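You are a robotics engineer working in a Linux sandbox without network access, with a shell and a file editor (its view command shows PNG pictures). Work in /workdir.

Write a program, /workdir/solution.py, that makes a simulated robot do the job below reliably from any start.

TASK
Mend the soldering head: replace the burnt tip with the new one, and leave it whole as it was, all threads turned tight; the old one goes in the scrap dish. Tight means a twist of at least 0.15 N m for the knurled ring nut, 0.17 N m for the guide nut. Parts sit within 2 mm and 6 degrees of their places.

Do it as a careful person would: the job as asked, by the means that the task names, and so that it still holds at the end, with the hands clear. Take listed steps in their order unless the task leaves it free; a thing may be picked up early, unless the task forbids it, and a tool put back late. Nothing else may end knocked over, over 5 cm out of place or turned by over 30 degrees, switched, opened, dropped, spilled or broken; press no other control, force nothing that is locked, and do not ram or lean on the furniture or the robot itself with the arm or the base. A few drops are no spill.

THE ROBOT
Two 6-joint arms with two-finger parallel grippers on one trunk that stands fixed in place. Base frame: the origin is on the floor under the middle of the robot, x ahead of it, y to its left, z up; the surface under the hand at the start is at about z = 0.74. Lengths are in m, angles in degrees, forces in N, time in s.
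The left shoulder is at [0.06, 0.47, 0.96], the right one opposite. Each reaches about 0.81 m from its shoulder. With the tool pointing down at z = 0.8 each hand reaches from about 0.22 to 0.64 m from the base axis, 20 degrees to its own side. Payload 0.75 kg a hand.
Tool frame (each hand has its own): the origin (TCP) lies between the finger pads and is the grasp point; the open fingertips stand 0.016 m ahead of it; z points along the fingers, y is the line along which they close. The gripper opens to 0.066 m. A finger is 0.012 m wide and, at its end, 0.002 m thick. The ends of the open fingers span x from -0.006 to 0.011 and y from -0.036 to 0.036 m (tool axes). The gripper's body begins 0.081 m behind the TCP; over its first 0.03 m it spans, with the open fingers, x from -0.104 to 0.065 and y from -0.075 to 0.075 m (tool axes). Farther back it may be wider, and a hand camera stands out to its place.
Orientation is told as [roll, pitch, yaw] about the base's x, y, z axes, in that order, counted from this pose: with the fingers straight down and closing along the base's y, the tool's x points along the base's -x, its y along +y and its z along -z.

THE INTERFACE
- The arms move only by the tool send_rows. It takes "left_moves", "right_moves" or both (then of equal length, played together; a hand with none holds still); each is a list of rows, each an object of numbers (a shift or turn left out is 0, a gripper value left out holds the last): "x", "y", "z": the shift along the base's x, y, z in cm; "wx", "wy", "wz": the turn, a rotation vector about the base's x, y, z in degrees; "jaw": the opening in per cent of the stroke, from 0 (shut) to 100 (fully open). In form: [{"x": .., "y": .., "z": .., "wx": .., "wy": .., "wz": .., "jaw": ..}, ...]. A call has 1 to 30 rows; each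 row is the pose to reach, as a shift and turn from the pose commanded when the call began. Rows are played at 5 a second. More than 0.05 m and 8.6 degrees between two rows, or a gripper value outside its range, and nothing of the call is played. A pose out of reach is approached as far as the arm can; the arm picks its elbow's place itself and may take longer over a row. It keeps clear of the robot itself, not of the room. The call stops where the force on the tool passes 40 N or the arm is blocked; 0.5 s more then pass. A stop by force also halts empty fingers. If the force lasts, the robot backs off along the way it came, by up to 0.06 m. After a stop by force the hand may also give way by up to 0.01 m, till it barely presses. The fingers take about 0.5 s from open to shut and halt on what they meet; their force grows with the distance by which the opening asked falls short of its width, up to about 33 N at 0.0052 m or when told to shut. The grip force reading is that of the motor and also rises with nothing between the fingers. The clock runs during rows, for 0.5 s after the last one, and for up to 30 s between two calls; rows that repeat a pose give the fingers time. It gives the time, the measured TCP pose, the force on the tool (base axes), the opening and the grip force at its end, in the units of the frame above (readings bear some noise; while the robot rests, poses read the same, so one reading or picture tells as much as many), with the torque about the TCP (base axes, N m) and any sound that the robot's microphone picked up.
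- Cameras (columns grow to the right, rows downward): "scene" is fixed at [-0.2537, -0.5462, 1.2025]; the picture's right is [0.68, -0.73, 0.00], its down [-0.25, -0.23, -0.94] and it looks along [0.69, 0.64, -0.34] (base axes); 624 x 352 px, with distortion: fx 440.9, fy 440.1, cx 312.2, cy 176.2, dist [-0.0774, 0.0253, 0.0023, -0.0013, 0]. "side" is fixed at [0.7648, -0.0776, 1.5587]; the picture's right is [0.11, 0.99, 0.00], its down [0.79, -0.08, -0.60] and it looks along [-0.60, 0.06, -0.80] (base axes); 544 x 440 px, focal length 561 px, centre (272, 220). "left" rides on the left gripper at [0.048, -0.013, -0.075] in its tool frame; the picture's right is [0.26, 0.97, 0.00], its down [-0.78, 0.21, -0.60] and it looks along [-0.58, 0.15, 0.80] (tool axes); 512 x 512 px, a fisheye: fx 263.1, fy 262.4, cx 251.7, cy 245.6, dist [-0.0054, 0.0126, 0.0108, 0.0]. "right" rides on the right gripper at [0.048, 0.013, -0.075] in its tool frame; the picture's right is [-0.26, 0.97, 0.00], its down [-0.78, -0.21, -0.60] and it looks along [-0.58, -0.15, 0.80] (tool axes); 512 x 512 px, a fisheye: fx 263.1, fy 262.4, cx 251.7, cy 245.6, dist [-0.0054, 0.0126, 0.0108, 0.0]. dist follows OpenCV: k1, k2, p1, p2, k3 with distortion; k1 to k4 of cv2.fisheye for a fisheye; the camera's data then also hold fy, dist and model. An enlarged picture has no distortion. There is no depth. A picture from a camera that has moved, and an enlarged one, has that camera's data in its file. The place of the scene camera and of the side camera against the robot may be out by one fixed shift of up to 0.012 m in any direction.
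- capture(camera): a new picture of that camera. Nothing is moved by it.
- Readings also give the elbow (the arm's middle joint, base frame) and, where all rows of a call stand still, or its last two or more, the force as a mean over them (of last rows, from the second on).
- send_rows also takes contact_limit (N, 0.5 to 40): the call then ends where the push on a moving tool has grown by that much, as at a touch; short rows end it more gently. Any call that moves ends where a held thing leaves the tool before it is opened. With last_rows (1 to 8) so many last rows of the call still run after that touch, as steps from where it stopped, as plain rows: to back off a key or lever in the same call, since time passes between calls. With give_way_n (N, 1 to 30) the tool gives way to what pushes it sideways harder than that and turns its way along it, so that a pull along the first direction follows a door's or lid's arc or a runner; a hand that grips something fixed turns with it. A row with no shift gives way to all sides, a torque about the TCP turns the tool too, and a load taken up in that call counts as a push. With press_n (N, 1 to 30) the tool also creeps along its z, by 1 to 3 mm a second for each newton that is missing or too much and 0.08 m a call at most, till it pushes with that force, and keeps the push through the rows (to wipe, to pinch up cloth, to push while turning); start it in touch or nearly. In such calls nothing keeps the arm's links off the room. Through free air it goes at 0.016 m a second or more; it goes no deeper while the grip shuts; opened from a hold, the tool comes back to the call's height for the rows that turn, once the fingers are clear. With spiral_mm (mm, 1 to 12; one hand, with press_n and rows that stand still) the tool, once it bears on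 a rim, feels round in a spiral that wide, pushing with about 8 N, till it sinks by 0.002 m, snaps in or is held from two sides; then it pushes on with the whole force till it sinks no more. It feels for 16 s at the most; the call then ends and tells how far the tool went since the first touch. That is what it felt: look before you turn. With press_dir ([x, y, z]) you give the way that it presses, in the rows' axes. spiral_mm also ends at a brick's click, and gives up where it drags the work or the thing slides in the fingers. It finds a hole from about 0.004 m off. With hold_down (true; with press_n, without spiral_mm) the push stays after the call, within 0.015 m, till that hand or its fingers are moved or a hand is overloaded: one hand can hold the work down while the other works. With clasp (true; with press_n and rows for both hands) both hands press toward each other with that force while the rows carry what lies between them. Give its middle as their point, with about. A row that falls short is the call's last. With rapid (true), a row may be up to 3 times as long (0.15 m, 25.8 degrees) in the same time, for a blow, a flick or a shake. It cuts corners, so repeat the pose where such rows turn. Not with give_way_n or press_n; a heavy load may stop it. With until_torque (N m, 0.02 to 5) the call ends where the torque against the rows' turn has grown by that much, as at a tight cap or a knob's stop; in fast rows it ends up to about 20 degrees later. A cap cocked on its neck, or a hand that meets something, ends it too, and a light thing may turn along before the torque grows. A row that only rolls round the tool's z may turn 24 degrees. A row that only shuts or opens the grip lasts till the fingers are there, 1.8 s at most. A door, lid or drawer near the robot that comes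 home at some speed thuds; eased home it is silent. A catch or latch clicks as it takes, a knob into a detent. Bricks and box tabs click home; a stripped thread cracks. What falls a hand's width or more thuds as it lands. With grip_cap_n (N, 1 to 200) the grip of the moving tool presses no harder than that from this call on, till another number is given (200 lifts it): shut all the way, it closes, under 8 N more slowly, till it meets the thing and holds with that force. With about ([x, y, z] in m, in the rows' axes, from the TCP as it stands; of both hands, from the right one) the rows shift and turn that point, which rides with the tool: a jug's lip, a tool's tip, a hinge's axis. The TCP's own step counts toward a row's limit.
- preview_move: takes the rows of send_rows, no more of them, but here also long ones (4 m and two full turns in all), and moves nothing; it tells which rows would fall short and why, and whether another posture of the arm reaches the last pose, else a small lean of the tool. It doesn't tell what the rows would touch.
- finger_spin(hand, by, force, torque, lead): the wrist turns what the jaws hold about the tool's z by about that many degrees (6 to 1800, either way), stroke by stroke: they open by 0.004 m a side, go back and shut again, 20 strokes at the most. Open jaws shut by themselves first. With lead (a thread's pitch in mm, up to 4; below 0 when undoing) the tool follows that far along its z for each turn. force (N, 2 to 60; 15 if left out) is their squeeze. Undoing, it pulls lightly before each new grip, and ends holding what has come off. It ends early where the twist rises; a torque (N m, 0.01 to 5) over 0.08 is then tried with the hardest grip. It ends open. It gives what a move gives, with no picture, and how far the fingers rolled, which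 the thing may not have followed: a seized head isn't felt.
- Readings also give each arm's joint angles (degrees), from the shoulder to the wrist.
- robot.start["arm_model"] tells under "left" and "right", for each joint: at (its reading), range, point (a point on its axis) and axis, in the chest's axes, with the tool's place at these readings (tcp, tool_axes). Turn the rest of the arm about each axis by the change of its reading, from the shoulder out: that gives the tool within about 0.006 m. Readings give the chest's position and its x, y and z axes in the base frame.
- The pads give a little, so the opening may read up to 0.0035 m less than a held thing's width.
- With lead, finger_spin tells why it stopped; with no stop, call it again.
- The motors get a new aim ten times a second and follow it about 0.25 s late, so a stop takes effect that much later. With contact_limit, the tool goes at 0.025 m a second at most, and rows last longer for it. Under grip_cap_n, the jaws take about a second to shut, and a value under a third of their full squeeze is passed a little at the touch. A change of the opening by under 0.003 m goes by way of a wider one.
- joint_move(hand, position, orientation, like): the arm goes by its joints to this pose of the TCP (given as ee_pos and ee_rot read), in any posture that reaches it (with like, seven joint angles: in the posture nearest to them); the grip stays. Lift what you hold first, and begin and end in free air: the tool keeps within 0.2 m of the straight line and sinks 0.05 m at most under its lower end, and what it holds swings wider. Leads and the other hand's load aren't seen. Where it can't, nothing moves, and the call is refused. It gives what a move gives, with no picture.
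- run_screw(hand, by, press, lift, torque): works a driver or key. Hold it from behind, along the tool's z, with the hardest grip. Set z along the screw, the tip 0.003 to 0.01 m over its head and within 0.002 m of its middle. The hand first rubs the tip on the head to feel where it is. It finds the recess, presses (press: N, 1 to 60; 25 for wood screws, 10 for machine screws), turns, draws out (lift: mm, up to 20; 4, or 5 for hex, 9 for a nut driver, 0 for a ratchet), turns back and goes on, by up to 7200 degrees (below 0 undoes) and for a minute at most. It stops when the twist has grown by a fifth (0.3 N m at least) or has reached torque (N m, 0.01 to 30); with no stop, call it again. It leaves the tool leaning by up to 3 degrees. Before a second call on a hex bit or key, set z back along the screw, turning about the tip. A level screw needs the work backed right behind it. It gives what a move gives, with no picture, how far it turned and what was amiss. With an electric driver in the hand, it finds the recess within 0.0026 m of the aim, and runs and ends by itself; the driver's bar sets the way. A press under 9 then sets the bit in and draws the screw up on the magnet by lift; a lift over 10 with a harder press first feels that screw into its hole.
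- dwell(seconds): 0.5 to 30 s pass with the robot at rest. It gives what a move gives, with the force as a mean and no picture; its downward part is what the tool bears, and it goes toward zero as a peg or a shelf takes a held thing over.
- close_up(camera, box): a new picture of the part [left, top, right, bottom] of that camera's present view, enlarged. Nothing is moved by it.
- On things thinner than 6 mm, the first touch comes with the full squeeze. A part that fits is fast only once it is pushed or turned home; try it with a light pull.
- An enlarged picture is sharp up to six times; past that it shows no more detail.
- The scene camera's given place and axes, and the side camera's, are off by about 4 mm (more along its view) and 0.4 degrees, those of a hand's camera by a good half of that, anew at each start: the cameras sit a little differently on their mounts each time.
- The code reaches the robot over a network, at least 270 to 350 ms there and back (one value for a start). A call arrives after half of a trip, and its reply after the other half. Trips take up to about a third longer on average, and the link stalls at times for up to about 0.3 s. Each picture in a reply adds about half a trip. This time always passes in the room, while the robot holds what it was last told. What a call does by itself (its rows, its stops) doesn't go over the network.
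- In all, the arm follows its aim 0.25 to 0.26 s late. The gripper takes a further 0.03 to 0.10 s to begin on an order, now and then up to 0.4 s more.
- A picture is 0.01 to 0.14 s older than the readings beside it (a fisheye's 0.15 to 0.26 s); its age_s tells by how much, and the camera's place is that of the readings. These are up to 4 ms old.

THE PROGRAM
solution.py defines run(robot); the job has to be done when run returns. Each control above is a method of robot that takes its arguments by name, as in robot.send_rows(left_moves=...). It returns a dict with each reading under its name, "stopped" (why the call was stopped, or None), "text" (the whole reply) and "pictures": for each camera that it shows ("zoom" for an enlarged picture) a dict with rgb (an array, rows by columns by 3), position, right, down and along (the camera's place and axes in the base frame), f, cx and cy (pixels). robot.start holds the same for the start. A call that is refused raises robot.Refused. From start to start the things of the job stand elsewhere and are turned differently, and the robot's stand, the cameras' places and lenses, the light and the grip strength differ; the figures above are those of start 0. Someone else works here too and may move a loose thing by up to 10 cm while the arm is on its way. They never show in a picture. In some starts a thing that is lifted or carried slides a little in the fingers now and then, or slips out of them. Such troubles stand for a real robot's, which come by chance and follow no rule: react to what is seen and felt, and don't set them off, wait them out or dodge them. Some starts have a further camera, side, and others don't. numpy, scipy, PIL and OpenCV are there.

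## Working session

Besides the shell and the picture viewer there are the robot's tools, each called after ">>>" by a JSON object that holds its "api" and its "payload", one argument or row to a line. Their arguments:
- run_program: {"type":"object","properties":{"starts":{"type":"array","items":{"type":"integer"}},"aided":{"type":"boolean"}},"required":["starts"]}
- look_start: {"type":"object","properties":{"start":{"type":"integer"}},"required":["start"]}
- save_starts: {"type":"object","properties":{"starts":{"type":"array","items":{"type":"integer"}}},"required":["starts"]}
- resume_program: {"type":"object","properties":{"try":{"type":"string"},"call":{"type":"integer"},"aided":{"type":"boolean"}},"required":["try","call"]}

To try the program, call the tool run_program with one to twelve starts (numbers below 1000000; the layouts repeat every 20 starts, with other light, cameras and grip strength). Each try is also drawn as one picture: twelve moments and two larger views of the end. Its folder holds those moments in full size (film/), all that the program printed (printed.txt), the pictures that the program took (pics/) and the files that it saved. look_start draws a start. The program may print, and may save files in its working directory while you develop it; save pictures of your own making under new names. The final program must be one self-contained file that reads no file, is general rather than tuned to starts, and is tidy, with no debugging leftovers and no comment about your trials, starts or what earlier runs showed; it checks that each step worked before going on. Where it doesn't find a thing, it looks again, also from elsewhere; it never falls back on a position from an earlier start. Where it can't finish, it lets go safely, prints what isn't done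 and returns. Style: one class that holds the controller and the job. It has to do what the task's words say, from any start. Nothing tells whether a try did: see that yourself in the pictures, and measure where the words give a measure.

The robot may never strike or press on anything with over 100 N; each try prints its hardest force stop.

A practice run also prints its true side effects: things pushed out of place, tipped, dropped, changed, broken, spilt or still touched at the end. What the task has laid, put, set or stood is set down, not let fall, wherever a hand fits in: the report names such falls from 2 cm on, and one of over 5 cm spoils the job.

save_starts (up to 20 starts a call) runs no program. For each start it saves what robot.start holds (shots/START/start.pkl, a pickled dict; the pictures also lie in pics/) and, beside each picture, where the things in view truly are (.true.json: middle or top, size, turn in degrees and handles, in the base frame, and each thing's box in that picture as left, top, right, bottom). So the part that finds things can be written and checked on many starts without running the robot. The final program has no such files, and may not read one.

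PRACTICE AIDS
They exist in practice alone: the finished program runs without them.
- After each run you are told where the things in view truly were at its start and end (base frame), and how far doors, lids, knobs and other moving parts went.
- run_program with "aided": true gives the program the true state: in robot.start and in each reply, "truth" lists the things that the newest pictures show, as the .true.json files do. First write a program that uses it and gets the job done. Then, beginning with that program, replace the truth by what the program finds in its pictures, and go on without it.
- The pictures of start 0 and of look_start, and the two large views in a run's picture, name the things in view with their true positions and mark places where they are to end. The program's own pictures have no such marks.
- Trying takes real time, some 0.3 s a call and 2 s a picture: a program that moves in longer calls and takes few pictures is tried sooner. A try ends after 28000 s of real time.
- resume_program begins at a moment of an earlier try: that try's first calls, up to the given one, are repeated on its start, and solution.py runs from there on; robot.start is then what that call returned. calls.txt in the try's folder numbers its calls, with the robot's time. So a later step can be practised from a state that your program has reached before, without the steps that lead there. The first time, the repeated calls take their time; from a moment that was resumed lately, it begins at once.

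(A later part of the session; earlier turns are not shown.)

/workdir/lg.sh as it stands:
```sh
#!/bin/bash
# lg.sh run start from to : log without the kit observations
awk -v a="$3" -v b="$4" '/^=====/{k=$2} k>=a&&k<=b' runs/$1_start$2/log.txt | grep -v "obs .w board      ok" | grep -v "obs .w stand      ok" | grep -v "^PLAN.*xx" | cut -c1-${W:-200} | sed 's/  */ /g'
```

>>> {"api": "run_program", "payload": {
  "starts": [2000,2001,2002,2003,2004,2005,2006,2007,2008,2009,2010,2011],
  "aided": true
}}

```text
start 2000: the program ran to its end; ended at 1035 s after 518 calls; force stops 0; side effects: none; picture: runs/046_start2000/film.png
truly, at the start (base frame, m): new tip middle [0.4, -0.14, 0.778], turned -90.0 degrees; tip sleeve middle [0.35, 0.04, 0.852], turned -90.0 degrees; wire guide middle [0.35, -0.002, 0.878], turned -90.0 degrees; knurled ring nut middle [0.35, 0.04, 0.833], turned -90.0 degrees; guide nut middle [0.35, -0.03, 0.865], turned -90.0 degrees; burnt tip middle [0.35, 0.04, 0.862], turned -90.0 degrees; scrap dish top [0.375, -0.234, 0.752], turned 52.0 degrees; scrap dish middle [0.375, -0.234, 0.758], turned 52.0 degrees; service stand middle [0.35, 0.04, 0.809], turned -90.0 degrees; brown kit board middle [0.35, 0.02, 0.751], turned -90.0 degrees; soldering head leaflet middle [0.589, 0.003, 0.873], turned -92.0 degrees
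truly, at the end (base frame, m): new tip middle [0.358, 0.032, 0.862], turned -76.0 degrees; tip sleeve middle [0.358, 0.032, 0.852], turned -86.0 degrees; wire guide middle [0.36, -0.01, 0.878], turned -87.0 degrees; knurled ring nut middle [0.358, 0.032, 0.833], turned 105.0 degrees; guide nut middle [0.361, -0.038, 0.865], turned -37.0 degrees; burnt tip middle [0.382, -0.227, 0.757], turned -12.0 degrees; scrap dish top [0.376, -0.234, 0.752], turned 52.0 degrees; scrap dish middle [0.376, -0.234, 0.758], turned 52.0 degrees
scrap the burnt tip: the burnt tip is not seen where it was set down
The ring nut is drawn tight with 0.42 N m.
ANGLE ring nut from engagement -1.0
The guide nut is drawn tight with 0.44 N m.
ANGLE guide nut from engagement -89.0
CURVE guide nut back +0:0.29 +1:0.21 +1:0.18 +2:0.15 +2:0.07 +2:0.11 +2:0.23 +3:0.31 +6:0.33 +9:0.26 +12:0.24 +16:0.20
CURVE guide nut fwd +16:0.15 +14:0.25 +11:0.29 +9:0.28 +7:0.39 +4:0.38 +2:0.46
The head is whole again with its new tip.

start 2001: the program ran to its end; ended at 1191 s after 618 calls; force stops 2, the hardest at 40 N; side effects: none; picture: runs/046_start2001/film.png
truly, at the start (base frame, m): new tip middle [0.45, -0.14, 0.778], turned -90.0 degrees; tip sleeve middle [0.4, 0.04, 0.852], turned -90.0 degrees; wire guide middle [0.4, -0.002, 0.878], turned -90.0 degrees; knurled ring nut middle [0.4, 0.04, 0.833], turned -90.0 degrees; guide nut middle [0.4, -0.03, 0.865], turned -90.0 degrees; burnt tip middle [0.4, 0.04, 0.862], turned -90.0 degrees; scrap dish top [0.435, -0.218, 0.752], turned 25.0 degrees; service stand middle [0.4, 0.04, 0.809], turned -90.0 degrees; scrap dish middle [0.435, -0.218, 0.758], turned 25.0 degrees; brown kit board middle [0.4, 0.02, 0.751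], turned -90.0 degrees
truly, at the end (base frame, m): new tip middle [0.383, 0.017, 0.862], turned -77.0 degrees; tip sleeve middle [0.382, 0.017, 0.852], turned -84.0 degrees; wire guide middle [0.38, -0.025, 0.878], turned -93.0 degrees; knurled ring nut middle [0.382, 0.017, 0.833], turned 81.0 degrees; guide nut middle [0.379, -0.053, 0.865], turned -70.0 degrees; burnt tip middle [0.43, -0.214, 0.757], turned 75.0 degrees; scrap dish top [0.435, -0.218, 0.752], turned 25.0 degrees; scrap dish middle [0.435, -0.218, 0.758], turned 25.0 degrees
scrap the burnt tip: the burnt tip is not seen where it was set down
The ring nut is drawn tight with 0.48 N m.
ANGLE ring nut from engagement -16.0
fit the guide nut: the guide nut does not go on
fit the guide nut: the left arm was stopped in row 5 (left hand): the force on the tool passed its limit at 40 N (the readings are from after the stop); the commanded pose is now the measured one
fit the guide nut: the left arm was stopped in row 5 (left hand): the force on the tool passed its limit at 40 N (the readings are from after the stop); the commanded pose is now the measured one
fit the guide nut: the left hand does not get to its place
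The guide nut is drawn tight with 0.35 N m.
ANGLE guide nut from engagement -111.0
CURVE guide nut back +1:0.30 +4:0.27 +7:0.21 +10:0.24 +14:0.17 +17:0.16 +20:0.14 +23:0.09 +27:0.10 +30:0.09 +33:0.11 +36:0.05
CURVE guide nut fwd +34:0.08 +32:0.07 +29:0.08 +26:0.12 +24:0.10 +21:0.17 +18:0.18 +16:0.16 +14:0.20 +11:0.25 +9:0.27 +6:0.26 +4:0.32 +1:0.34 -1:0.40 -3:0.47
The head is whole again with its new tip.

start 2002: the program ran to its end; ended at 1029 s after 548 calls; force stops 0; side effects: none; picture: runs/046_start2002/film.png
truly, at the start (base frame, m): new tip middle [0.4, -0.09, 0.778], turned -90.0 degrees; tip sleeve middle [0.35, 0.09, 0.852], turned -90.0 degrees; wire guide middle [0.35, 0.048, 0.878], turned -90.0 degrees; knurled ring nut middle [0.35, 0.09, 0.833], turned -90.0 degrees; guide nut middle [0.35, 0.02, 0.865], turned -90.0 degrees; burnt tip middle [0.35, 0.09, 0.862], turned -90.0 degrees; scrap dish top [0.33, -0.123, 0.752], turned 86.0 degrees; scrap dish middle [0.33, -0.123, 0.758], turned 86.0 degrees; service stand middle [0.35, 0.09, 0.809], turned -90.0 degrees; brown kit board middle [0.35, 0.07, 0.751], turned -90.0 degrees; soldering head leaflet middle [0.613, -0.011, 0.873], turned -93.0 degrees
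truly, at the end (base frame, m): new tip middle [0.338, 0.087, 0.862], turned -56.0 degrees; tip sleeve middle [0.338, 0.087, 0.852], turned -93.0 degrees; wire guide middle [0.332, 0.045, 0.878], turned -96.0 degrees; knurled ring nut middle [0.338, 0.087, 0.833], turned 119.0 degrees; guide nut middle [0.33, 0.017, 0.865], turned 71.0 degrees; burnt tip middle [0.331, -0.118, 0.757], turned -39.0 degrees; scrap dish top [0.33, -0.123, 0.752], turned 86.0 degrees; scrap dish middle [0.33, -0.123, 0.758], turned 86.0 degrees; service stand middle [0.338, 0.087, 0.809], turned -97.0 degrees
The ring nut is drawn tight with 0.51 N m.
ANGLE ring nut from engagement -4.0
The guide nut is drawn tight with 0.46 N m.
ANGLE guide nut from engagement -32.0
CURVE guide nut back +0:0.34 +3:0.25 +7:0.26 +10:0.22 +13:0.22 +17:0.18 +19:0.15 +23:0.10 +26:0.11 +29:0.08 +32:0.05 +35:0.03
CURVE guide nut fwd +33:0.06 +31:0.11 +28:0.11 +25:0.13 +23:0.15 +23:0.12 +22:0.05 +21:0.18 +18:0.17 +16:0.18 +14:0.25 +11:0.29 +9:0.29 +6:0.34 +4:0.41 +2:0.44
The head is whole again with its new tip.

start 2003: the program ran to its end; ended at 985 s after 524 calls; force stops 0; side effects: none; picture: runs/046_start2003/film.png
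truly, at the start (base frame, m): new tip middle [0.4, 0.06, 0.778], turned -90.0 degrees; tip sleeve middle [0.35, 0.24, 0.852], turned -90.0 degrees; wire guide middle [0.35, 0.198, 0.878], turned -90.0 degrees; knurled ring nut middle [0.35, 0.24, 0.833], turned -90.0 degrees; guide nut middle [0.35, 0.17, 0.865], turned -90.0 degrees; burnt tip middle [0.35, 0.24, 0.862], turned -90.0 degrees; scrap dish top [0.409, -0.041, 0.752], turned 127.0 degrees; scrap dish middle [0.409, -0.041, 0.758], turned 127.0 degrees; service stand middle [0.35, 0.24, 0.809], turned -90.0 degrees; brown kit board middle [0.35, 0.22, 0.751], turned -90.0 degrees; soldering head leaflet middle [0.636, 0.157, 0.873], turned -99.0 degrees
truly, at the end (base frame, m): new tip middle [0.347, 0.237, 0.862], turned -90.0 degrees; tip sleeve middle [0.347, 0.237, 0.852], turned -99.0 degrees; wire guide middle [0.347, 0.194, 0.878], turned -89.0 degrees; knurled ring nut middle [0.347, 0.237, 0.833], turned 116.0 degrees; guide nut middle [0.347, 0.167, 0.865], turned 32.0 degrees; burnt tip middle [0.387, -0.05, 0.756], turned 28.0 degrees; scrap dish top [0.409, -0.043, 0.752], turned 127.0 degrees; service stand middle [0.347, 0.237, 0.809], turned -90.0 degrees; brown kit board middle [0.35, 0.22, 0.751], turned -90.0 degrees; soldering head leaflet middle [0.636, 0.157, 0.873], turned -99.0 degrees
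The ring nut is drawn tight with 0.48 N m.
ANGLE ring nut from engagement -2.0
The guide nut is drawn tight with 0.42 N m.
ANGLE guide nut from engagement -29.0
CURVE guide nut back +0:0.22 +0:0.23 +1:0.22 +1:0.02 +1:0.14 +2:0.14 +2:0.19 +2:0.29 +5:0.27 +7:0.26 +10:0.22 +13:0.15
CURVE guide nut fwd +13:0.24 +12:0.21 +10:0.24 +7:0.28 +5:0.33 +4:0.34 +1:0.39 +0:0.44
The head is whole again with its new tip.

start 2004: the program ran to its end; ended at 1038 s after 556 calls; force stops 0; side effects: none; picture: runs/046_start2004/film.png
truly, at the start (base frame, m): new tip middle [0.45, -0.09, 0.778], turned -90.0 degrees; tip sleeve middle [0.4, 0.09, 0.852], turned -90.0 degrees; wire guide middle [0.4, 0.048, 0.878], turned -90.0 degrees; knurled ring nut middle [0.4, 0.09, 0.833], turned -90.0 degrees; guide nut middle [0.4, 0.02, 0.865], turned -90.0 degrees; burnt tip middle [0.4, 0.09, 0.862], turned -90.0 degrees; scrap dish top [0.456, -0.182, 0.752], turned 94.0 degrees; scrap dish middle [0.456, -0.182, 0.758], turned 94.0 degrees; service stand middle [0.4, 0.09, 0.809], turned -90.0 degrees; brown kit board middle [0.4, 0.07, 0.751], turned -90.0 degrees; soldering head leaflet middle [0.679, 0.054, 0.873], turned -97.0 degrees
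truly, at the end (base frame, m): new tip middle [0.397, 0.087, 0.862], turned -74.0 degrees; tip sleeve middle [0.397, 0.087, 0.852], turned -84.0 degrees; wire guide middle [0.398, 0.044, 0.878], turned -89.0 degrees; knurled ring nut middle [0.397, 0.087, 0.833], turned 43.0 degrees; guide nut middle [0.399, 0.017, 0.865], turned 15.0 degrees; burnt tip middle [0.46, -0.178, 0.757], turned 9.0 degrees; scrap dish top [0.457, -0.183, 0.752], turned 94.0 degrees; scrap dish middle [0.457, -0.183, 0.758], turned 94.0 degrees; service stand middle [0.397, 0.087, 0.809], turned -89.0 degrees
The ring nut is drawn tight with 0.40 N m.
ANGLE ring nut from engagement -60.0
The guide nut is drawn tight with 0.46 N m.
ANGLE guide nut from engagement -34.0
CURVE guide nut back +0:0.24 +1:0.39 +4:0.31 +7:0.33 +10:0.28 +13:0.22 +16:0.22 +19:0.22 +22:0.13 +26:0.09 +29:0.09 +32:0.05
CURVE guide nut fwd +31:0.10 +28:0.14 +25:0.13 +23:0.17 +20:0.23 +17:0.24 +15:0.25 +12:0.31 +10:0.25 +8:0.34 +5:0.41 +3:0.42 +1:0.40 -1:0.48
The head is whole again with its new tip.

start 2005: the program ran to its end; ended at 984 s after 541 calls; force stops 0; side effects: none; picture: runs/046_start2005/film.png
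truly, at the start (base frame, m): new tip middle [0.45, -0.09, 0.778], turned -90.0 degrees; tip sleeve middle [0.4, 0.09, 0.852], turned -90.0 degrees; wire guide middle [0.4, 0.048, 0.878], turned -90.0 degrees; knurled ring nut middle [0.4, 0.09, 0.833], turned -90.0 degrees; guide nut middle [0.4, 0.02, 0.865], turned -90.0 degrees; burnt tip middle [0.4, 0.09, 0.862], turned -90.0 degrees; scrap dish top [0.371, -0.079, 0.752], turned 75.0 degrees; service stand middle [0.4, 0.09, 0.809], turned -90.0 degrees; scrap dish middle [0.371, -0.079, 0.758], turned 75.0 degrees; brown kit board middle [0.4, 0.07, 0.751], turned -90.0 degrees; soldering head leaflet middle [0.667, 0.134, 0.873], turned -92.0 degrees
truly, at the end (base frame, m): new tip middle [0.398, 0.088, 0.862], turned -75.0 degrees; tip sleeve middle [0.397, 0.088, 0.852], turned -82.0 degrees; wire guide middle [0.398, 0.046, 0.878], turned -89.0 degrees; knurled ring nut middle [0.398, 0.089, 0.833], turned 95.0 degrees; guide nut middle [0.399, 0.019, 0.865], turned -55.0 degrees; burnt tip middle [0.379, -0.084, 0.757], turned -138.0 degrees; scrap dish top [0.371, -0.079, 0.752], turned 75.0 degrees; soldering head leaflet middle [0.667, 0.134, 0.873], turned -92.0 degrees; service stand middle [0.398, 0.089, 0.809], turned -89.0 degrees; scrap dish middle [0.371, -0.079, 0.758], turned 75.0 degrees
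The ring nut is drawn tight with 0.40 N m.
ANGLE ring nut from engagement -8.0
The guide nut is drawn tight with 0.42 N m.
ANGLE guide nut from engagement -90.0
CURVE guide nut back +0:0.14 +0:0.20 +1:0.30 +3:0.32 +6:0.28 +10:0.23 +13:0.20 +16:0.21 +19:0.10 +22:0.09 +25:0.09 +28:0.10
CURVE guide nut fwd +27:0.10 +24:0.13 +21:0.17 +19:0.17 +16:0.20 +14:0.23 +12:0.21 +9:0.28 +7:0.31 +5:0.37 +3:0.37 +0:0.40 -2:0.43
The head is whole again with its new tip.

start 2006: the program ran to its end; ended at 1000 s after 502 calls; force stops 0; side effects: none; picture: runs/046_start2006/film.png
truly, at the start (base frame, m): new tip middle [0.45, 0.01, 0.778], turned -90.0 degrees; tip sleeve middle [0.4, 0.19, 0.852], turned -90.0 degrees; wire guide middle [0.4, 0.148, 0.878], turned -90.0 degrees; knurled ring nut middle [0.4, 0.19, 0.833], turned -90.0 degrees; guide nut middle [0.4, 0.12, 0.865], turned -90.0 degrees; burnt tip middle [0.4, 0.19, 0.862], turned -90.0 degrees; scrap dish top [0.355, 0.005, 0.752], turned -90.0 degrees; scrap dish middle [0.355, 0.005, 0.758], turned -90.0 degrees; service stand middle [0.4, 0.19, 0.809], turned -90.0 degrees; brown kit board middle [0.4, 0.17, 0.751], turned -90.0 degrees; soldering head leaflet middle [0.667, 0.091, 0.873], turned -85.0 degrees
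truly, at the end (base frame, m): new tip middle [0.394, 0.187, 0.862], turned -94.0 degrees; tip sleeve middle [0.393, 0.187, 0.852], turned -93.0 degrees; wire guide middle [0.391, 0.145, 0.878], turned -93.0 degrees; knurled ring nut middle [0.394, 0.188, 0.833], turned 121.0 degrees; guide nut middle [0.39, 0.118, 0.865], turned 28.0 degrees; burnt tip middle [0.353, 0.006, 0.757], turned -140.0 degrees; scrap dish top [0.355, 0.005, 0.752], turned -90.0 degrees; service stand middle [0.394, 0.188, 0.809], turned -93.0 degrees; brown kit board middle [0.4, 0.17, 0.751], turned -90.0 degrees
The ring nut is drawn tight with 0.41 N m.
ANGLE ring nut from engagement -2.0
The guide nut is drawn tight with 0.40 N m.
ANGLE guide nut from engagement -31.0
CURVE guide nut back +0:0.24 +1:0.22 +1:0.20 +2:0.14 +2:0.00 +2:0.10 +2:0.19 +3:0.28 +5:0.31 +8:0.31 +11:0.26 +14:0.22
CURVE guide nut fwd +14:0.16 +12:0.23 +10:0.26 +8:0.30 +6:0.31 +4:0.33 +2:0.41 -1:0.43
The head is whole again with its new tip.

start 2007: the program ran to its end; ended at 1025 s after 533 calls; force stops 0; side effects: none; picture: runs/046_start2007/film.png
truly, at the start (base frame, m): new tip middle [0.45, 0.01, 0.778], turned -90.0 degrees; tip sleeve middle [0.4, 0.19, 0.852], turned -90.0 degrees; wire guide middle [0.4, 0.148, 0.878], turned -90.0 degrees; knurled ring nut middle [0.4, 0.19, 0.833], turned -90.0 degrees; guide nut middle [0.4, 0.12, 0.865], turned -90.0 degrees; burnt tip middle [0.4, 0.19, 0.862], turned -90.0 degrees; scrap dish top [0.434, -0.064, 0.752], turned 9.0 degrees; scrap dish middle [0.434, -0.064, 0.758], turned 9.0 degrees; service stand middle [0.4, 0.19, 0.809], turned -90.0 degrees; brown kit board middle [0.4, 0.17, 0.751], turned -90.0 degrees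; soldering head leaflet middle [0.679, 0.164, 0.873], turned -103.0 degrees
truly, at the end (base frame, m): new tip middle [0.398, 0.187, 0.862], turned -89.0 degrees; tip sleeve middle [0.398, 0.187, 0.852], turned -89.0 degrees; wire guide middle [0.398, 0.145, 0.878], turned -89.0 degrees; knurled ring nut middle [0.398, 0.188, 0.833], turned 126.0 degrees; guide nut middle [0.398, 0.118, 0.865], turned 5.0 degrees; burnt tip middle [0.432, -0.061, 0.757], turned -129.0 degrees; scrap dish top [0.434, -0.064, 0.752], turned 9.0 degrees; service stand middle [0.398, 0.188, 0.809], turned -89.0 degrees; brown kit board middle [0.4, 0.17, 0.751], turned -90.0 degrees; soldering head leaflet middle [0.679, 0.164, 0.873], turned -103.0 degrees
The ring nut is drawn tight with 0.42 N m.
ANGLE ring nut from engagement -1.0
The guide nut is drawn tight with 0.40 N m.
ANGLE guide nut from engagement -54.0
CURVE guide nut back +0:0.30 +3:0.26 +7:0.23 +9:0.22 +13:0.21 +16:0.19 +19:0.14 +23:0.13 +26:0.12 +29:0.09 +33:0.06 +35:0.05
CURVE guide nut fwd +34:0.09 +31:0.09 +28:0.09 +25:0.10 +22:0.11 +20:0.13 +17:0.13 +15:0.22 +13:0.27 +10:0.24 +8:0.29 +5:0.34 +3:0.36 +1:0.37 -1:0.41 -3:0.42 -6:0.47
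The head is whole again with its new tip.

start 2008: the program ran to its end; ended at 971 s after 521 calls; force stops 0; side effects: none; picture: runs/046_start2008/film.png
truly, at the start (base frame, m): new tip middle [0.4, -0.04, 0.778], turned -90.0 degrees; tip sleeve middle [0.35, 0.14, 0.852], turned -90.0 degrees; wire guide middle [0.35, 0.098, 0.878], turned -90.0 degrees; knurled ring nut middle [0.35, 0.14, 0.833], turned -90.0 degrees; guide nut middle [0.35, 0.07, 0.865], turned -90.0 degrees; burnt tip middle [0.35, 0.14, 0.862], turned -90.0 degrees; scrap dish top [0.4, -0.138, 0.752], turned 88.0 degrees; service stand middle [0.35, 0.14, 0.809], turned -90.0 degrees; scrap dish middle [0.4, -0.138, 0.758], turned 88.0 degrees; brown kit board middle [0.35, 0.12, 0.751], turned -90.0 degrees; soldering head leaflet middle [0.6, 0.072, 0.873], turned -86.0 degrees
truly, at the end (base frame, m): new tip middle [0.346, 0.137, 0.862], turned -76.0 degrees; tip sleeve middle [0.346, 0.137, 0.852], turned -86.0 degrees; wire guide middle [0.346, 0.094, 0.878], turned -89.0 degrees; knurled ring nut middle [0.346, 0.137, 0.833], turned 129.0 degrees; guide nut middle [0.347, 0.067, 0.865], turned 39.0 degrees; burnt tip middle [0.394, -0.135, 0.757], turned -140.0 degrees; scrap dish top [0.4, -0.138, 0.752], turned 88.0 degrees; service stand middle [0.346, 0.137, 0.809], turned -89.0 degrees; scrap dish middle [0.4, -0.138, 0.758], turned 88.0 degrees; brown kit board middle [0.35, 0.12, 0.751], turned -90.0 degrees; soldering head leaflet middle [0.6, 0.072, 0.873], turned -86.0 degrees
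The ring nut is drawn tight with 0.44 N m.
ANGLE ring nut from engagement -1.0
The guide nut is drawn tight with 0.40 N m.
ANGLE guide nut from engagement -30.0
CURVE guide nut back +1:0.32 +4:0.28 +7:0.25 +11:0.23 +14:0.14 +17:0.16 +20:0.16 +23:0.13 +26:0.07 +29:0.10 +32:0.04 +35:0.06
CURVE guide nut fwd +34:0.09 +31:0.01 +28:0.09 +26:0.10 +25:0.10 +23:0.13 +21:0.15 +19:0.12 +16:0.17 +14:0.21 +12:0.27 +10:0.23 +7:0.28 +6:0.27 +3:0.29 +1:0.37 -1:0.37 -3:0.42
The head is whole again with its new tip.

start 2009: the program ran to its end; ended at 1159 s after 636 calls; force stops 0; side effects: none; picture: runs/046_start2009/film.png
truly, at the start (base frame, m): new tip middle [0.45, -0.09, 0.778], turned -90.0 degrees; tip sleeve middle [0.4, 0.09, 0.852], turned -90.0 degrees; wire guide middle [0.4, 0.048, 0.878], turned -90.0 degrees; knurled ring nut middle [0.4, 0.09, 0.833], turned -90.0 degrees; guide nut middle [0.4, 0.02, 0.865], turned -90.0 degrees; burnt tip middle [0.4, 0.09, 0.862], turned -90.0 degrees; scrap dish top [0.365, -0.137, 0.752], turned 38.0 degrees; service stand middle [0.4, 0.09, 0.809], turned -90.0 degrees; scrap dish middle [0.365, -0.137, 0.758], turned 38.0 degrees; brown kit board middle [0.4, 0.07, 0.751], turned -90.0 degrees; soldering head leaflet middle [0.625, 0.127, 0.873], turned -91.0 degrees
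truly, at the end (base frame, m): new tip middle [0.395, 0.087, 0.862], turned -74.0 degrees; tip sleeve middle [0.395, 0.087, 0.852], turned -84.0 degrees; wire guide middle [0.397, 0.044, 0.878], turned -88.0 degrees; knurled ring nut middle [0.395, 0.087, 0.833], turned 66.0 degrees; guide nut middle [0.398, 0.017, 0.865], turned 43.0 degrees; burnt tip middle [0.374, -0.136, 0.757], turned -65.0 degrees; scrap dish top [0.365, -0.137, 0.752], turned 38.0 degrees; scrap dish middle [0.365, -0.137, 0.758], turned 38.0 degrees; soldering head leaflet middle [0.625, 0.127, 0.873], turned -91.0 degrees; service stand middle [0.395, 0.087, 0.809], turned -88.0 degrees; brown kit board middle [0.4, 0.07, 0.751], turned -90.0 degrees
scrap the burnt tip: the burnt tip is not seen where it was set down
The ring nut is drawn tight with 0.45 N m.
ANGLE ring nut from engagement -59.0
fit the wire guide: the wire guide does not go on
fit the wire guide: the wire guide is not seen in the fingers
fit the wire guide: the wire guide is not seen where it was set down
The guide nut is drawn tight with 0.37 N m.
ANGLE guide nut from engagement -43.0
CURVE guide nut back +1:0.34 +4:0.28 +7:0.28 +11:0.18 +14:0.20 +17:0.11 +20:0.19 +23:0.10 +26:0.11 +29:0.08 +32:0.05 +35:0.08
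CURVE guide nut fwd +34:0.09 +31:0.06 +28:0.07 +26:0.14 +23:0.09 +22:0.14 +20:0.15 +18:0.16 +16:0.19 +14:0.17 +12:0.26 +10:0.22 +7:0.28 +6:0.27 +4:0.33 +2:0.34 -1:0.43
The head is whole again with its new tip.

start 2010: the program ran to its end; ended at 982 s after 518 calls; force stops 0; side effects: none; picture: runs/046_start2010/film.png
truly, at the start (base frame, m): new tip middle [0.4, -0.09, 0.778], turned -90.0 degrees; tip sleeve middle [0.35, 0.09, 0.852], turned -90.0 degrees; wire guide middle [0.35, 0.048, 0.878], turned -90.0 degrees; knurled ring nut middle [0.35, 0.09, 0.833], turned -90.0 degrees; guide nut middle [0.35, 0.02, 0.865], turned -90.0 degrees; burnt tip middle [0.35, 0.09, 0.862], turned -90.0 degrees; scrap dish top [0.332, -0.062, 0.752], turned -96.0 degrees; service stand middle [0.35, 0.09, 0.809], turned -90.0 degrees; soldering head leaflet middle [0.604, 0.17, 0.873], turned -89.0 degrees; brown kit board middle [0.35, 0.07, 0.751], turned -90.0 degrees; scrap dish middle [0.332, -0.062, 0.758], turned -96.0 degrees
truly, at the end (base frame, m): new tip middle [0.347, 0.091, 0.862], turned -76.0 degrees; tip sleeve middle [0.347, 0.091, 0.852], turned -107.0 degrees; wire guide middle [0.346, 0.048, 0.878], turned -91.0 degrees; knurled ring nut middle [0.347, 0.09, 0.833], turned 33.0 degrees; guide nut middle [0.346, 0.02, 0.865], turned -45.0 degrees; burnt tip middle [0.331, -0.067, 0.757], turned -139.0 degrees; scrap dish top [0.332, -0.062, 0.752], turned -96.0 degrees; soldering head leaflet middle [0.604, 0.17, 0.873], turned -89.0 degrees; service stand middle [0.347, 0.09, 0.809], turned -91.0 degrees
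The ring nut is drawn tight with 0.40 N m.
ANGLE ring nut from engagement -60.0
The guide nut is drawn tight with 0.40 N m.
ANGLE guide nut from engagement -99.0
CURVE guide nut back +0:0.05 +0:0.17 +1:0.20 +1:0.12 +1:0.23 +2:0.22 +2:0.31 +5:0.28 +8:0.28 +11:0.25 +14:0.21 +17:0.17
CURVE guide nut fwd +17:0.17 +15:0.17 +14:0.25 +12:0.23 +9:0.27 +7:0.35 +5:0.35 +3:0.37 +1:0.43
The head is whole again with its new tip.

start 2011: the program ran to its end; ended at 968 s after 529 calls; force stops 0; side effects: none; picture: runs/046_start2011/film.png
truly, at the start (base frame, m): new tip middle [0.5, -0.09, 0.778], turned -90.0 degrees; tip sleeve middle [0.45, 0.09, 0.852], turned -90.0 degrees; wire guide middle [0.45, 0.048, 0.878], turned -90.0 degrees; knurled ring nut middle [0.45, 0.09, 0.833], turned -90.0 degrees; guide nut middle [0.45, 0.02, 0.865], turned -90.0 degrees; burnt tip middle [0.45, 0.09, 0.862], turned -90.0 degrees; scrap dish top [0.405, -0.095, 0.752], turned -90.0 degrees; service stand middle [0.45, 0.09, 0.809], turned -90.0 degrees; brown kit board middle [0.45, 0.07, 0.751], turned -90.0 degrees; scrap dish middle [0.405, -0.095, 0.758], turned -90.0 degrees; soldering head leaflet middle [0.704, 0.074, 0.873], turned -83.0 degrees
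truly, at the end (base frame, m): new tip middle [0.437, 0.08, 0.862], turned -78.0 degrees; tip sleeve middle [0.437, 0.08, 0.852], turned -93.0 degrees; wire guide middle [0.436, 0.038, 0.878], turned -93.0 degrees; knurled ring nut middle [0.437, 0.08, 0.833], turned 121.0 degrees; guide nut middle [0.434, 0.01, 0.865], turned -32.0 degrees; burnt tip middle [0.41, -0.101, 0.757], turned -132.0 degrees; scrap dish top [0.405, -0.095, 0.752], turned -90.0 degrees; scrap dish middle [0.405, -0.095, 0.758], turned -90.0 degrees; service stand middle [0.437, 0.08, 0.809], turned -92.0 degrees
The ring nut is drawn tight with 0.39 N m.
ANGLE ring nut from engagement -2.0
The guide nut is drawn tight with 0.41 N m.
ANGLE guide nut from engagement -27.0
CURVE guide nut back +0:0.02 +0:0.13 +1:0.15 +1:0.21 +3:0.27 +6:0.21 +10:0.15 +13:0.12 +16:0.08 +19:0.07 +22:0.07 +25:0.06
CURVE guide nut fwd +23:0.09 +21:0.12 +18:0.19 +16:0.25 +13:0.21 +11:0.22 +8:0.30 +6:0.31 +4:0.35 +1:0.28 -2:0.28 -5:0.26 -7:0.28 -10:0.32 -13:0.36 -15:0.32 -15:0.45
The head is whole again with its new tip.
```

```bash
cd /workdir; W=230 ./lg.sh 046 2001 11 11 | head -120
```

```text
===== 11 fit the guide nut
TAKES guide nut 14 0.2s
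PLAN guide nut left lean 10 tool 10 side -0
 371 glide l tcp [ -0.98 -45.14 936.32] z [ 0.24 -5.7 ] hd -90.3 gap 32.2 F [ 7. -9.3 0.8] M [ 0.07 0.13 -0.05] q [ 52. 48. 37. 7. 89. -38.] g 0.0
 miss [ 0.28 -0.95 5.89]
 372 sweep l tcp [-59.2 143.22 948.89] z [ 7.54 -7.67] hd -44.5 gap 32.2 F [ 0.7 -0.4 -0.2] M [0.03 0.09 0. ] q [ 44. 4. 107. 4. 57. -0.] g 0.1
 374 glide l tcp [-59.57 144.73 791.49] z [ 6.82 -7.2 ] hd -44.4 gap 32.2 F [-0.7 1. -2.1] M [-0.08 -0.09 0.07] q [ 44. 22. 118. 4. 30. -1.] g 0.0
 miss [ 0.05 -0.36 -1.47]
 376 obs lz guide nut ok ag 0.75 n 437 sur 1.2 [-0.23 -0.12 0.66 -0.22 -0.19 0. ] 0.1s [-58.67 143.35 758.36] z [0.23 0.26] yaw -44.7 TRUE[376] [-58. 143. 758.] yaw 63.0 tilt 0
 376 settle 1.5 calls 0 [-0.23 -0.04 -3.94 0.04 0.04 -0.18] -> [-0.23 -0.04 -3.94 0.04 0.04 -0.18]
 377 glide l tcp [-59.45 145.11 772.72] z [ 6.76 -7.21] hd -44.5 gap 32.2 F [-0.6 0.7 -1. ] M [-0.15 -0.08 0.05] q [ 44. 25. 118. 4. 27. -1.] g 0.0
 miss [-0.12 -0.73 -0.49]
 378 settle 0.6 calls 1 [-0.12 -0.73 -0.49 -0.02 -0.11 -0.1 ] -> [-0.39 -0.2 -0.67 0.12 -0.1 -0.18]
 379 gap l tcp [-59.24 143.97 773.09] z [ 6.84 -7.52] hd -44.8 gap 22.9 F [ 0.6 -0.4 0.5] M [ 0.1 0.08 -0.04] q [ 44. 25. 118. 5. 27. -2.] g 32.9
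 380 glide l tcp [-58.3 143.25 797.4 ] z [ 6.94 -7.57] hd -44.7 gap 22.9 F [0. 0. 0.1] M [0. 0.06 0.01] q [ 44. 21. 117. 5. 31. -1.] g 32.8
 miss [-0.97 0.71 -2.31]
PLAN put stand [ 0. -70. 864.] tilt 0 tool 10
 381 glide l tcp [-58.1 142.34 957.77] z [ 7.13 -7.77] hd -44.6 gap 22.9 F [-0.7 1.3 -1.4] M [-0.03 -0.09 -0.01] q [ 44. 4. 106. 4. 59. -1.] g 33.3
 miss [-0.25 0.94 -1.47]
 382 sweep l tcp [ 0. -68.54 951.56] z [ 5.7 -10.15] hd -59.6 gap 22.9 F [ 3.9 -5.8 0.4] M [0.06 0.09 0. ] q [54. 47. 37. 5. 83. -6.] g 32.7
 384 obs lz guide nut ok ag 0.72 n 397 sur 1.7 [-0.23 -0.16 1.11 -1.47 -0.27 0.19] 0.1s [ 0.47 -70.49 937.97] z [0.23 2.27] yaw -59.3 TRUE[384] [ 1. -70. 937.] yaw 48.0 tilt 2
 385 glide l tcp [ -0.85 -71.11 899.03] z [ 5.79 -7.86] hd -60.6 gap 22.9 F [-1.9 2. -1.4] M [-0.02 -0.1 0.02] q [55. 50. 42. 3. 78. -6.] g 33.3
 miss [0.1 1.26 1.77]
 387 obs lz guide nut ok ag 0.69 n 391 sur 0.3 [-0.09 -0.03 0.12 -0.13 0.03 0.11] 0.1s [ -0.2 -72.71 885.31] z [ 0.15 -0.03] yaw -59.9 TRUE[387] [ 0. -73. 885.] yaw 47.0 tilt 0
 390 settle 0.45 calls 3 [-0.05 2.47 -4.31 -0.03 -0.15 0.09] -> [-0.38 -0.18 1. -0.12 -0.14 -0.16]
 391 glide l tcp [ 0.26 -70.79 891.28] z [ 6.3 -8.61] hd -60.3 gap 22.9 F [ 3.2 -4.4 4.8] M [ 0.18 0.03 -0.04] q [55. 49. 45. 3. 74. -6.] g 32.9
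 miss [-1.07 1.04 -7.58]
 SPIRAL 393 t: 814.3 | left_ee_pos: [0.3982, -0.0349, 0.888] | left_ee_rot: [-3.2, -10.6, -61.2] | left_contact_force: [-2.0, -4.0, 10.4] | left_mean force: [-1.28, 0.99, 6.06] | left_wrist_torque: [0.24, 0.22, -0.06] | left_fing
 395 glide l tcp [ -1.58 -68.16 903.03] z [ 3.34 -6.03] hd -61.5 gap 22.9 F [ -7.3 12. -17.3] M [-0.33 0.14 -0.04] q [54. 53. 35. 4. 84. -7.] g 33.0
 miss [ 0.28 -7.43 17.3 ]
!!!!! TROUBLE 395 Trouble('the guide nut does not go on') ['<lambda>:1658', 'fit:1530', 'carry:1476', 'put:1812', 'put:1439']
PLAN put stand [ -0. -70. 864.] tilt 0 tool 10
 STOP 396 send_rows stopped in row 5 (left hand): the force on the tool passed its limit at 40 N (the readings are from after the stop); the commanded pose is now the measured one
!!!!! TROUBLE 396 Trouble('the left arm was stopped in row 5 (left hand): the force on the tool passed its limit at 40 N (the readings are from after the stop); the commanded pose is now the measured one') ['<lambda>:1658', 'fit:1
PLAN put stand [ -0. -70. 864.] tilt 0 tool 10
 STOP 398 send_rows stopped in row 5 (left hand): the force on the tool passed its limit at 40 N (the readings are from after the stop); the commanded pose is now the measured one
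!!!!! TROUBLE 398 Trouble('the left arm was stopped in row 5 (left hand): the force on the tool passed its limit at 40 N (the readings are from after the stop); the commanded pose is now the measured one') ['<lambda>:1658', 'fit:1
PLAN put stand [ -0. -70. 864.] tilt 0 tool 10
 400 glide l tcp [-20.81 -80.4 956.42] z [ 4.73 -10.29] hd -63.6 gap 22.9 F [-0.5 1.3 -2. ] M [-0.02 -0.07 0.04] q [56. 47. 36. 5. 85. -8.] g 32.7
 miss [ 1.72 0.72 -0.38]
 401 sweep l tcp [ 0.59 -69.79 956.08] z [ 7.21 -9.66] hd -60.3 gap 22.9 F [-1. 1.9 -2. ] M [-0.05 -0.12 0.04] q [55. 47. 36. 3. 84. -6.] g 33.0
 402 obs lw stand NO ag 0.13 n 250 sur 0.9 [-0.53 0.46 -0.11 0.04 0.04 -0.09] 0.1s
 402 obs lw stand NO ag 0.22 n 287 sur 3.3 [-5.56 -0.25 0.12 0.01 0.02 2.81] 0.1s
 403 obs lz guide nut ok ag 0.71 n 384 sur 5.0 [ 0.81 -0.03 -0.85 -0.01 -7.64 -0.22] 0.1s [ 1.61 -71.7 941.71] z [-4.84 8.05] yaw -59.8 TRUE[403] [ 2. -72. 941.] yaw 47.0 tilt 10
 404 glide l tcp [ 0.29 -71.67 906.09] z [ 5.23 -5.97] hd -60.4 gap 22.9 F [ 3.1 -2.5 1.2] M [0.14 0.02 0.01] q [55. 53. 34. 3. 84. -6.] g 33.0
 miss [-0.95 1.56 -4.5 ]
 406 obs lz guide nut ok ag 0.68 n 391 sur 0.5 [-0.02 -0.03 0.13 0.05 -0.66 -0.02] 0.1s [ 1.3 -72.97 890.62] z [-3.21 5.04] yaw -59.9 TRUE[406] [ 2. -74. 890.] yaw 47.0 tilt 6
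!!!!! TROUBLE 418 Trouble('the left hand does not get to its place') ['<lambda>:1658', 'fit:1530', 'carry:1476', 'put:1812', 'put:1436', 'line_up:1401', 'settle:1789', 'settle:909']
PLAN put board [-60. 145. 750.8] tilt 0 tool 2
 420 glide l tcp [-20.11 -88.39 944.22] z [ 7.36 -9.9 ] hd -62.2 gap 22.9 F [ 6.6 -9.2 0.3] M [ 0.14 0.02 -0.02] q [58. 49. 36. 3. 82. -5.] g 32.7
 miss [ 0.59 -0.97 13.26]
 421 sweep l tcp [-57.73 141.98 957.14] z [ 2.51 -0.86] hd -45.7 gap 22.9 F [ 2.3 -2.2 -1.6] M [-0.02 -0.09 -0.01] q [45. 9. 99. 3. 70. -1.] g 33.4
 423 obs lz guide nut ok ag 0.71 n 387 sur 0.5 [ 0.08 -0.03 -0.19 0.09 -0.25 0.07] 0.1s [-58.87 141.42 942.42] z [-0.29 0.57] yaw -45.1 TRUE[423] [-59. 141. 942.] yaw 62.0 tilt 1
 424 glide l tcp [-57.35 142.09 787.39] z [ 2.42 -1. ] hd -45.6 gap 22.9 F [-0.5 1.1 -0.3] M [-0.03 0. 0.05] q [ 45. 26. 110. 2. 41. 0.] g 33.2
 miss [-2.5 2.43 -4.81]
 426 obs lz guide nut ok ag 0.72 n 390 sur 0.4 [-0.05 0.01 0.18 0.13 0.06 0.06] 0.1s [-57.51 142.07 772.04] z [-0.4 0.53] yaw -45.0 TRUE[426] [-57. 142. 771.] yaw 62.0 tilt 1
 429 settle 2.0 calls 3 [ -2.58 2.95 -10.24 0.53 0.41 0.05] -> [-0.02 -0.42 -1.67 -0.38 -0.16 0.1 ]
 430 glide l tcp [-57.93 142.63 773.92] z [ 2.25 -0.84] hd -45.9 gap 22.9 F [ 2.1 -1.7 3.2] M [ 0.18 0.15 -0.03] q [ 45. 28. 111. 2. 39. -0.] g 33.3
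 miss [-1.86 1.84 -2.99]
 431 glide l tcp [-57.62 142.16 773.94] z [ 2.54 -0.85] hd -45.8 gap 22.9 F [-1.3 1.1 5.4] M [0.02 0.11 0. ] q [ 45. 28. 111. 2. 39. 0.] g 33.2
 miss [-2.23 2.31 -4.01]
 432 gap l tcp [-57.62 142.16 773.94] z [ 2.55 -0.85] hd -45.7 gap 31.8 F [-0.4 -0.6 -0.3] M [0.05 0.12 0.03] q [ 45. 28. 111. 2. 39. 1.] g 0.2
 433 glide l tcp [-55.73 140.59 810.05] z [ 2.72 -1.09] hd -45.6 gap 31.8 F [ 0.6 -0.4 -1.6] M [-0.07 -0.09 -0.02] q [ 45. 23. 110. 2. 44. 0.] g 0.0
 miss [-1.94 1.59 -1.12]
 435 obs lz guide nut ok ag 0.75 n 423 sur 1.5 [ 0.32 -0.53 1.05 -0.2 0.32 0.01] 0.2s [-57.65 141.89 758.18] z [ 0.26 -0.06] yaw -45.2 TRUE[435] [-57. 142. 758.] yaw 62.0 tilt 0
TAKES guide nut 14 0.2s
PLAN guide nut left lean 10 tool 10 side -0
 436 glide l tcp [-54.92 139.74 943.76] z [ 3.07 -1.17] hd -45.4 gap 31.8 F [ 1.6 -1. -1.2] M [-0.09 -0.04 0.01] q [ 45. 10. 100. 2. 67. -0.] g 0.1
 miss [-1.12 0.07 -1.55]
 437 sweep l tcp [-57.98 142.31 944.67] z [ 7.02 -6.98] hd -45.2 gap 31.8 F [ 2.2 -2.5 -0.4] M [ 0.09 0.04 -0.05] q [ 44. 5. 107. 4. 58. -1.] g 0.0
 439 glide l tcp [-56.7 141.91 792.72] z [ 6.93 -7.23] hd -45.3 gap 31.8 F [-0.9 0.9 -1.1] M [-0.15 -0.08 0.04] q [ 44. 22. 117. 4. 31. -1.] g 0.0
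 miss [-1.92 0.97 -2.66]
 441 obs lz guide nut ok ag 0.75 n 434 sur 1.2 [-0.36 -0.04 0.61 -0.24 -0.2 0. ] 0.1s [-57.75 141.95 758.36] z [0.26 0.09] yaw -45.2 TRUE[441] [-57. 142. 758.] yaw 62.0 tilt 0
 442 settle 1.5 calls 1 [-2.19 1.75 -4.93 0.09 0.19 -0.01] -> [ 0. 0.59 -0.09 -0.03 -0.1 -0.15]
 443 glide l tcp [-58.22 142.96 773.03] z [ 6.71 -7.06] hd -45.1 gap 31.8 F [-0.7 2.1 -0.3] M [-0.1 -0.04 0.07] q [ 44. 25. 117. 4. 28. -1.] g 0.0
 miss [-0.44 -0.02 -0.78]
 443 settle 0.6 calls 0 [-0.44 -0.02 -0.78 -0.09 -0.05 0.01] -> [-0.44 -0.02 -0.78 -0.09 -0.05 0.01]
 444 gap l tcp [-57.77 142.4 773.42] z [ 6.91 -7.28] hd -45.2 gap 22.9 F [-0.7 0.9 0.4] M [-0.08 -0.04 0.03] q [ 44. 25. 117. 4. 27. -2.] g 32.9
 445 glide l tcp [-57.19 141.25 796.64] z [ 7.02 -7.33] hd -44.9 gap 22.9 F [ 0.7 0.5 -1.3] M [0.05 0.08 0.03] q [ 44. 21. 117. 4. 31. -1.] g 32.9
 miss [-0.62 1.15 -1.22]
PLAN put stand [ -0. -70. 864.] tilt 0 tool 10
 446 glide l tcp [-56.53 140.93 957.72] z [ 7.23 -7.36] hd -45.1 gap 22.9 F [ 2.5 -3.1 -0.2] M [ 0.09 -0.05 -0.03] q [ 44. 4. 105. 4. 60. -1.] g 33.1
 miss [-0.7 0.31 -1.13]
 447 sweep l tcp [-21.41 -89.84 957.79] z [ 6.16 -11.4 ] hd -61.6 gap 22.9 F [-5.7 8.8 -2.4] M [-0.08 -0.13 0.02] q [57. 48. 34. 5. 84. -5.] g 33.4
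 449 obs lz guide nut ok ag 0.71 n 382 sur 0.7 [-0.26 0.18 0.44 -0.1 -0.29 -0.2 ] 0.1s [-20.56 -91.66 943.64] z [-1.56 2.82] yaw -61.7 TRUE[449] [-20. -92. 943.] yaw 46.0 tilt 3
 450 glide l tcp [-19.77 -89.87 900.7 ] z [ 4.89 -8.4 ] hd -61.1 gap 22.9 F [-1.6 2.2 -0.6] M [-0.1 -0.07 0. ] q [57. 52. 37. 4. 80. -4.] g 32.6
 miss [-0.22 0.07 1.02]
 452 obs lz guide nut ok ag 0.70 n 382 sur 0.2 [-0.06 -0. 0.09 0.02 0. -0.17] 0.1s [-19.82 -90.69 885.88] z [-0.03 -0.19] yaw -61.3 TRUE[452] [-19. -90. 885.] yaw 46.0 tilt 0
 457 settle 0.45 calls 5 [-0.13 0.88 -4.88 -0.19 0.03 -0.12] -> [-0.01 -0.19 1.86 -0.13 -0.14 -0.13]
 458 glide l tcp [-19.86 -89.32 891.78] z [ 4.94 -8.81] hd -60.9 gap 22.9 F [-7.2 10.5 -1.9] M [-0.05 -0.03 0.04] q [57. 51. 40. 4. 77. -4.] g 33.3
 miss [-0.11 -0.38 -7.13]
 STOP 460 send_rows stopped in row 3 (left hand): it sank and bears again, or is held from two sides; the commanded pose is now the measured one
 SPIRAL 460 t: 932.9 | left_ee_pos: [0.3788, -0.0482, 0.8893] | left_ee_rot: [-3.4, -11.7, -60.4] | left_contact_force: [-1.9, 1.2, 1.4] | left_mean force: [-3.38, 5.79, 6.49] | left_wrist_torque: [0.09, 0.11, 0.0] | left_finger_
 462 gap l tcp [-20.95 -88.4 886.36] z [ 5.56 -9.17] hd -61.0 gap 31.8 F [ 0.4 -0.7 -0.5] M [-0.11 0. -0.01] q [57. 50. 44. 4. 74. -4.] g 0.1
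 463 glide l tcp [-21.29 -88.24 922.42] z [ 5.5 -9.29] hd -61.1 gap 31.8 F [ 0.3 -0.3 -0.6] M [-0.03 0.06 0. ] q [57. 50. 38. 4. 81. -4.] g 0.1
 miss [ 0.35 -0.13 -1.06]
 465 obs lz guide nut ok ag 0.66 n 418 sur 1.2 [-0.31 0.31 1.11 0.52 -0.08 -0.04] 0.1s [-20.9 -89.51 871.74] z [-0.07 -0.44] yaw -1.7 TRUE[465] [-20. -90. 871.] yaw 46.0 tilt 0
MARK 12 466 t 940.8 wall 13:14:24
```

```bash
cd /workdir; sed -n '386,402p' runs/046_start2001/calls.txt; grep -n "SPIRAL 393" runs/046_start2001/log.txt | cut -c1-600; ls runs/046_start2001/pics | sed -n '1,400p' | awk '/^(38[3-9]|39[0-9]|40[0-6])/' ; ls runs/046_start2001/pics | tail -5; grep -h "SPIRAL" runs/04[0136]_start*/log.txt | wc -l;  grep -h "passed its limit" runs/0[34]*_start*/log.txt | cut -c1-100| wc -l
```

```text
386 786.6 s capture
387 787.3 s close_up
388 789.5 s send_rows
389 791.5 s send_rows
390 793.3 s send_rows
391 795.4 s send_rows
392 796.5 s send_rows
393 814.3 s send_rows
394 815.5 s joint_move
395 818.3 s send_rows
396 820.1 s send_rows
397 821.3 s joint_move
398 823.2 s send_rows
399 824.2 s joint_move
400 826.5 s send_rows
401 828.2 s send_rows
402 828.5 s capture
523:  SPIRAL 393 t: 814.3 | left_ee_pos: [0.3982, -0.0349, 0.888] | left_ee_rot: [-3.2, -10.6, -61.2] | left_contact_force: [-2.0, -4.0, 10.4] | left_mean force: [-1.28, 0.99, 6.06] | left_wrist_torque: [0.24, 0.22, -0.06] | left_finger_gap: 0.0229 | left_gripper_force: 33.4 | left_joint angles: [54.8, 51.8, 0.0, 41.0, 4.4, 77.1, -7.4] | left_elbow: [0.217, 0.247, 1.0989] | right_ee_pos: [0.4138, -0.4082, 1.0547] | right_ee_rot: [-0.2,
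383_left.json
383_left.png
388_left.json
388_left.png
390_left.json
390_left.png
391_zoom.json
391_zoom.png
399_left.json
399_left.png
400_zoom.json
400_zoom.png
402_left.json
402_left.png
403_zoom.json
403_zoom.png
665_right.png
667_right.json
667_right.png
669_right.json
669_right.png
10
7
```

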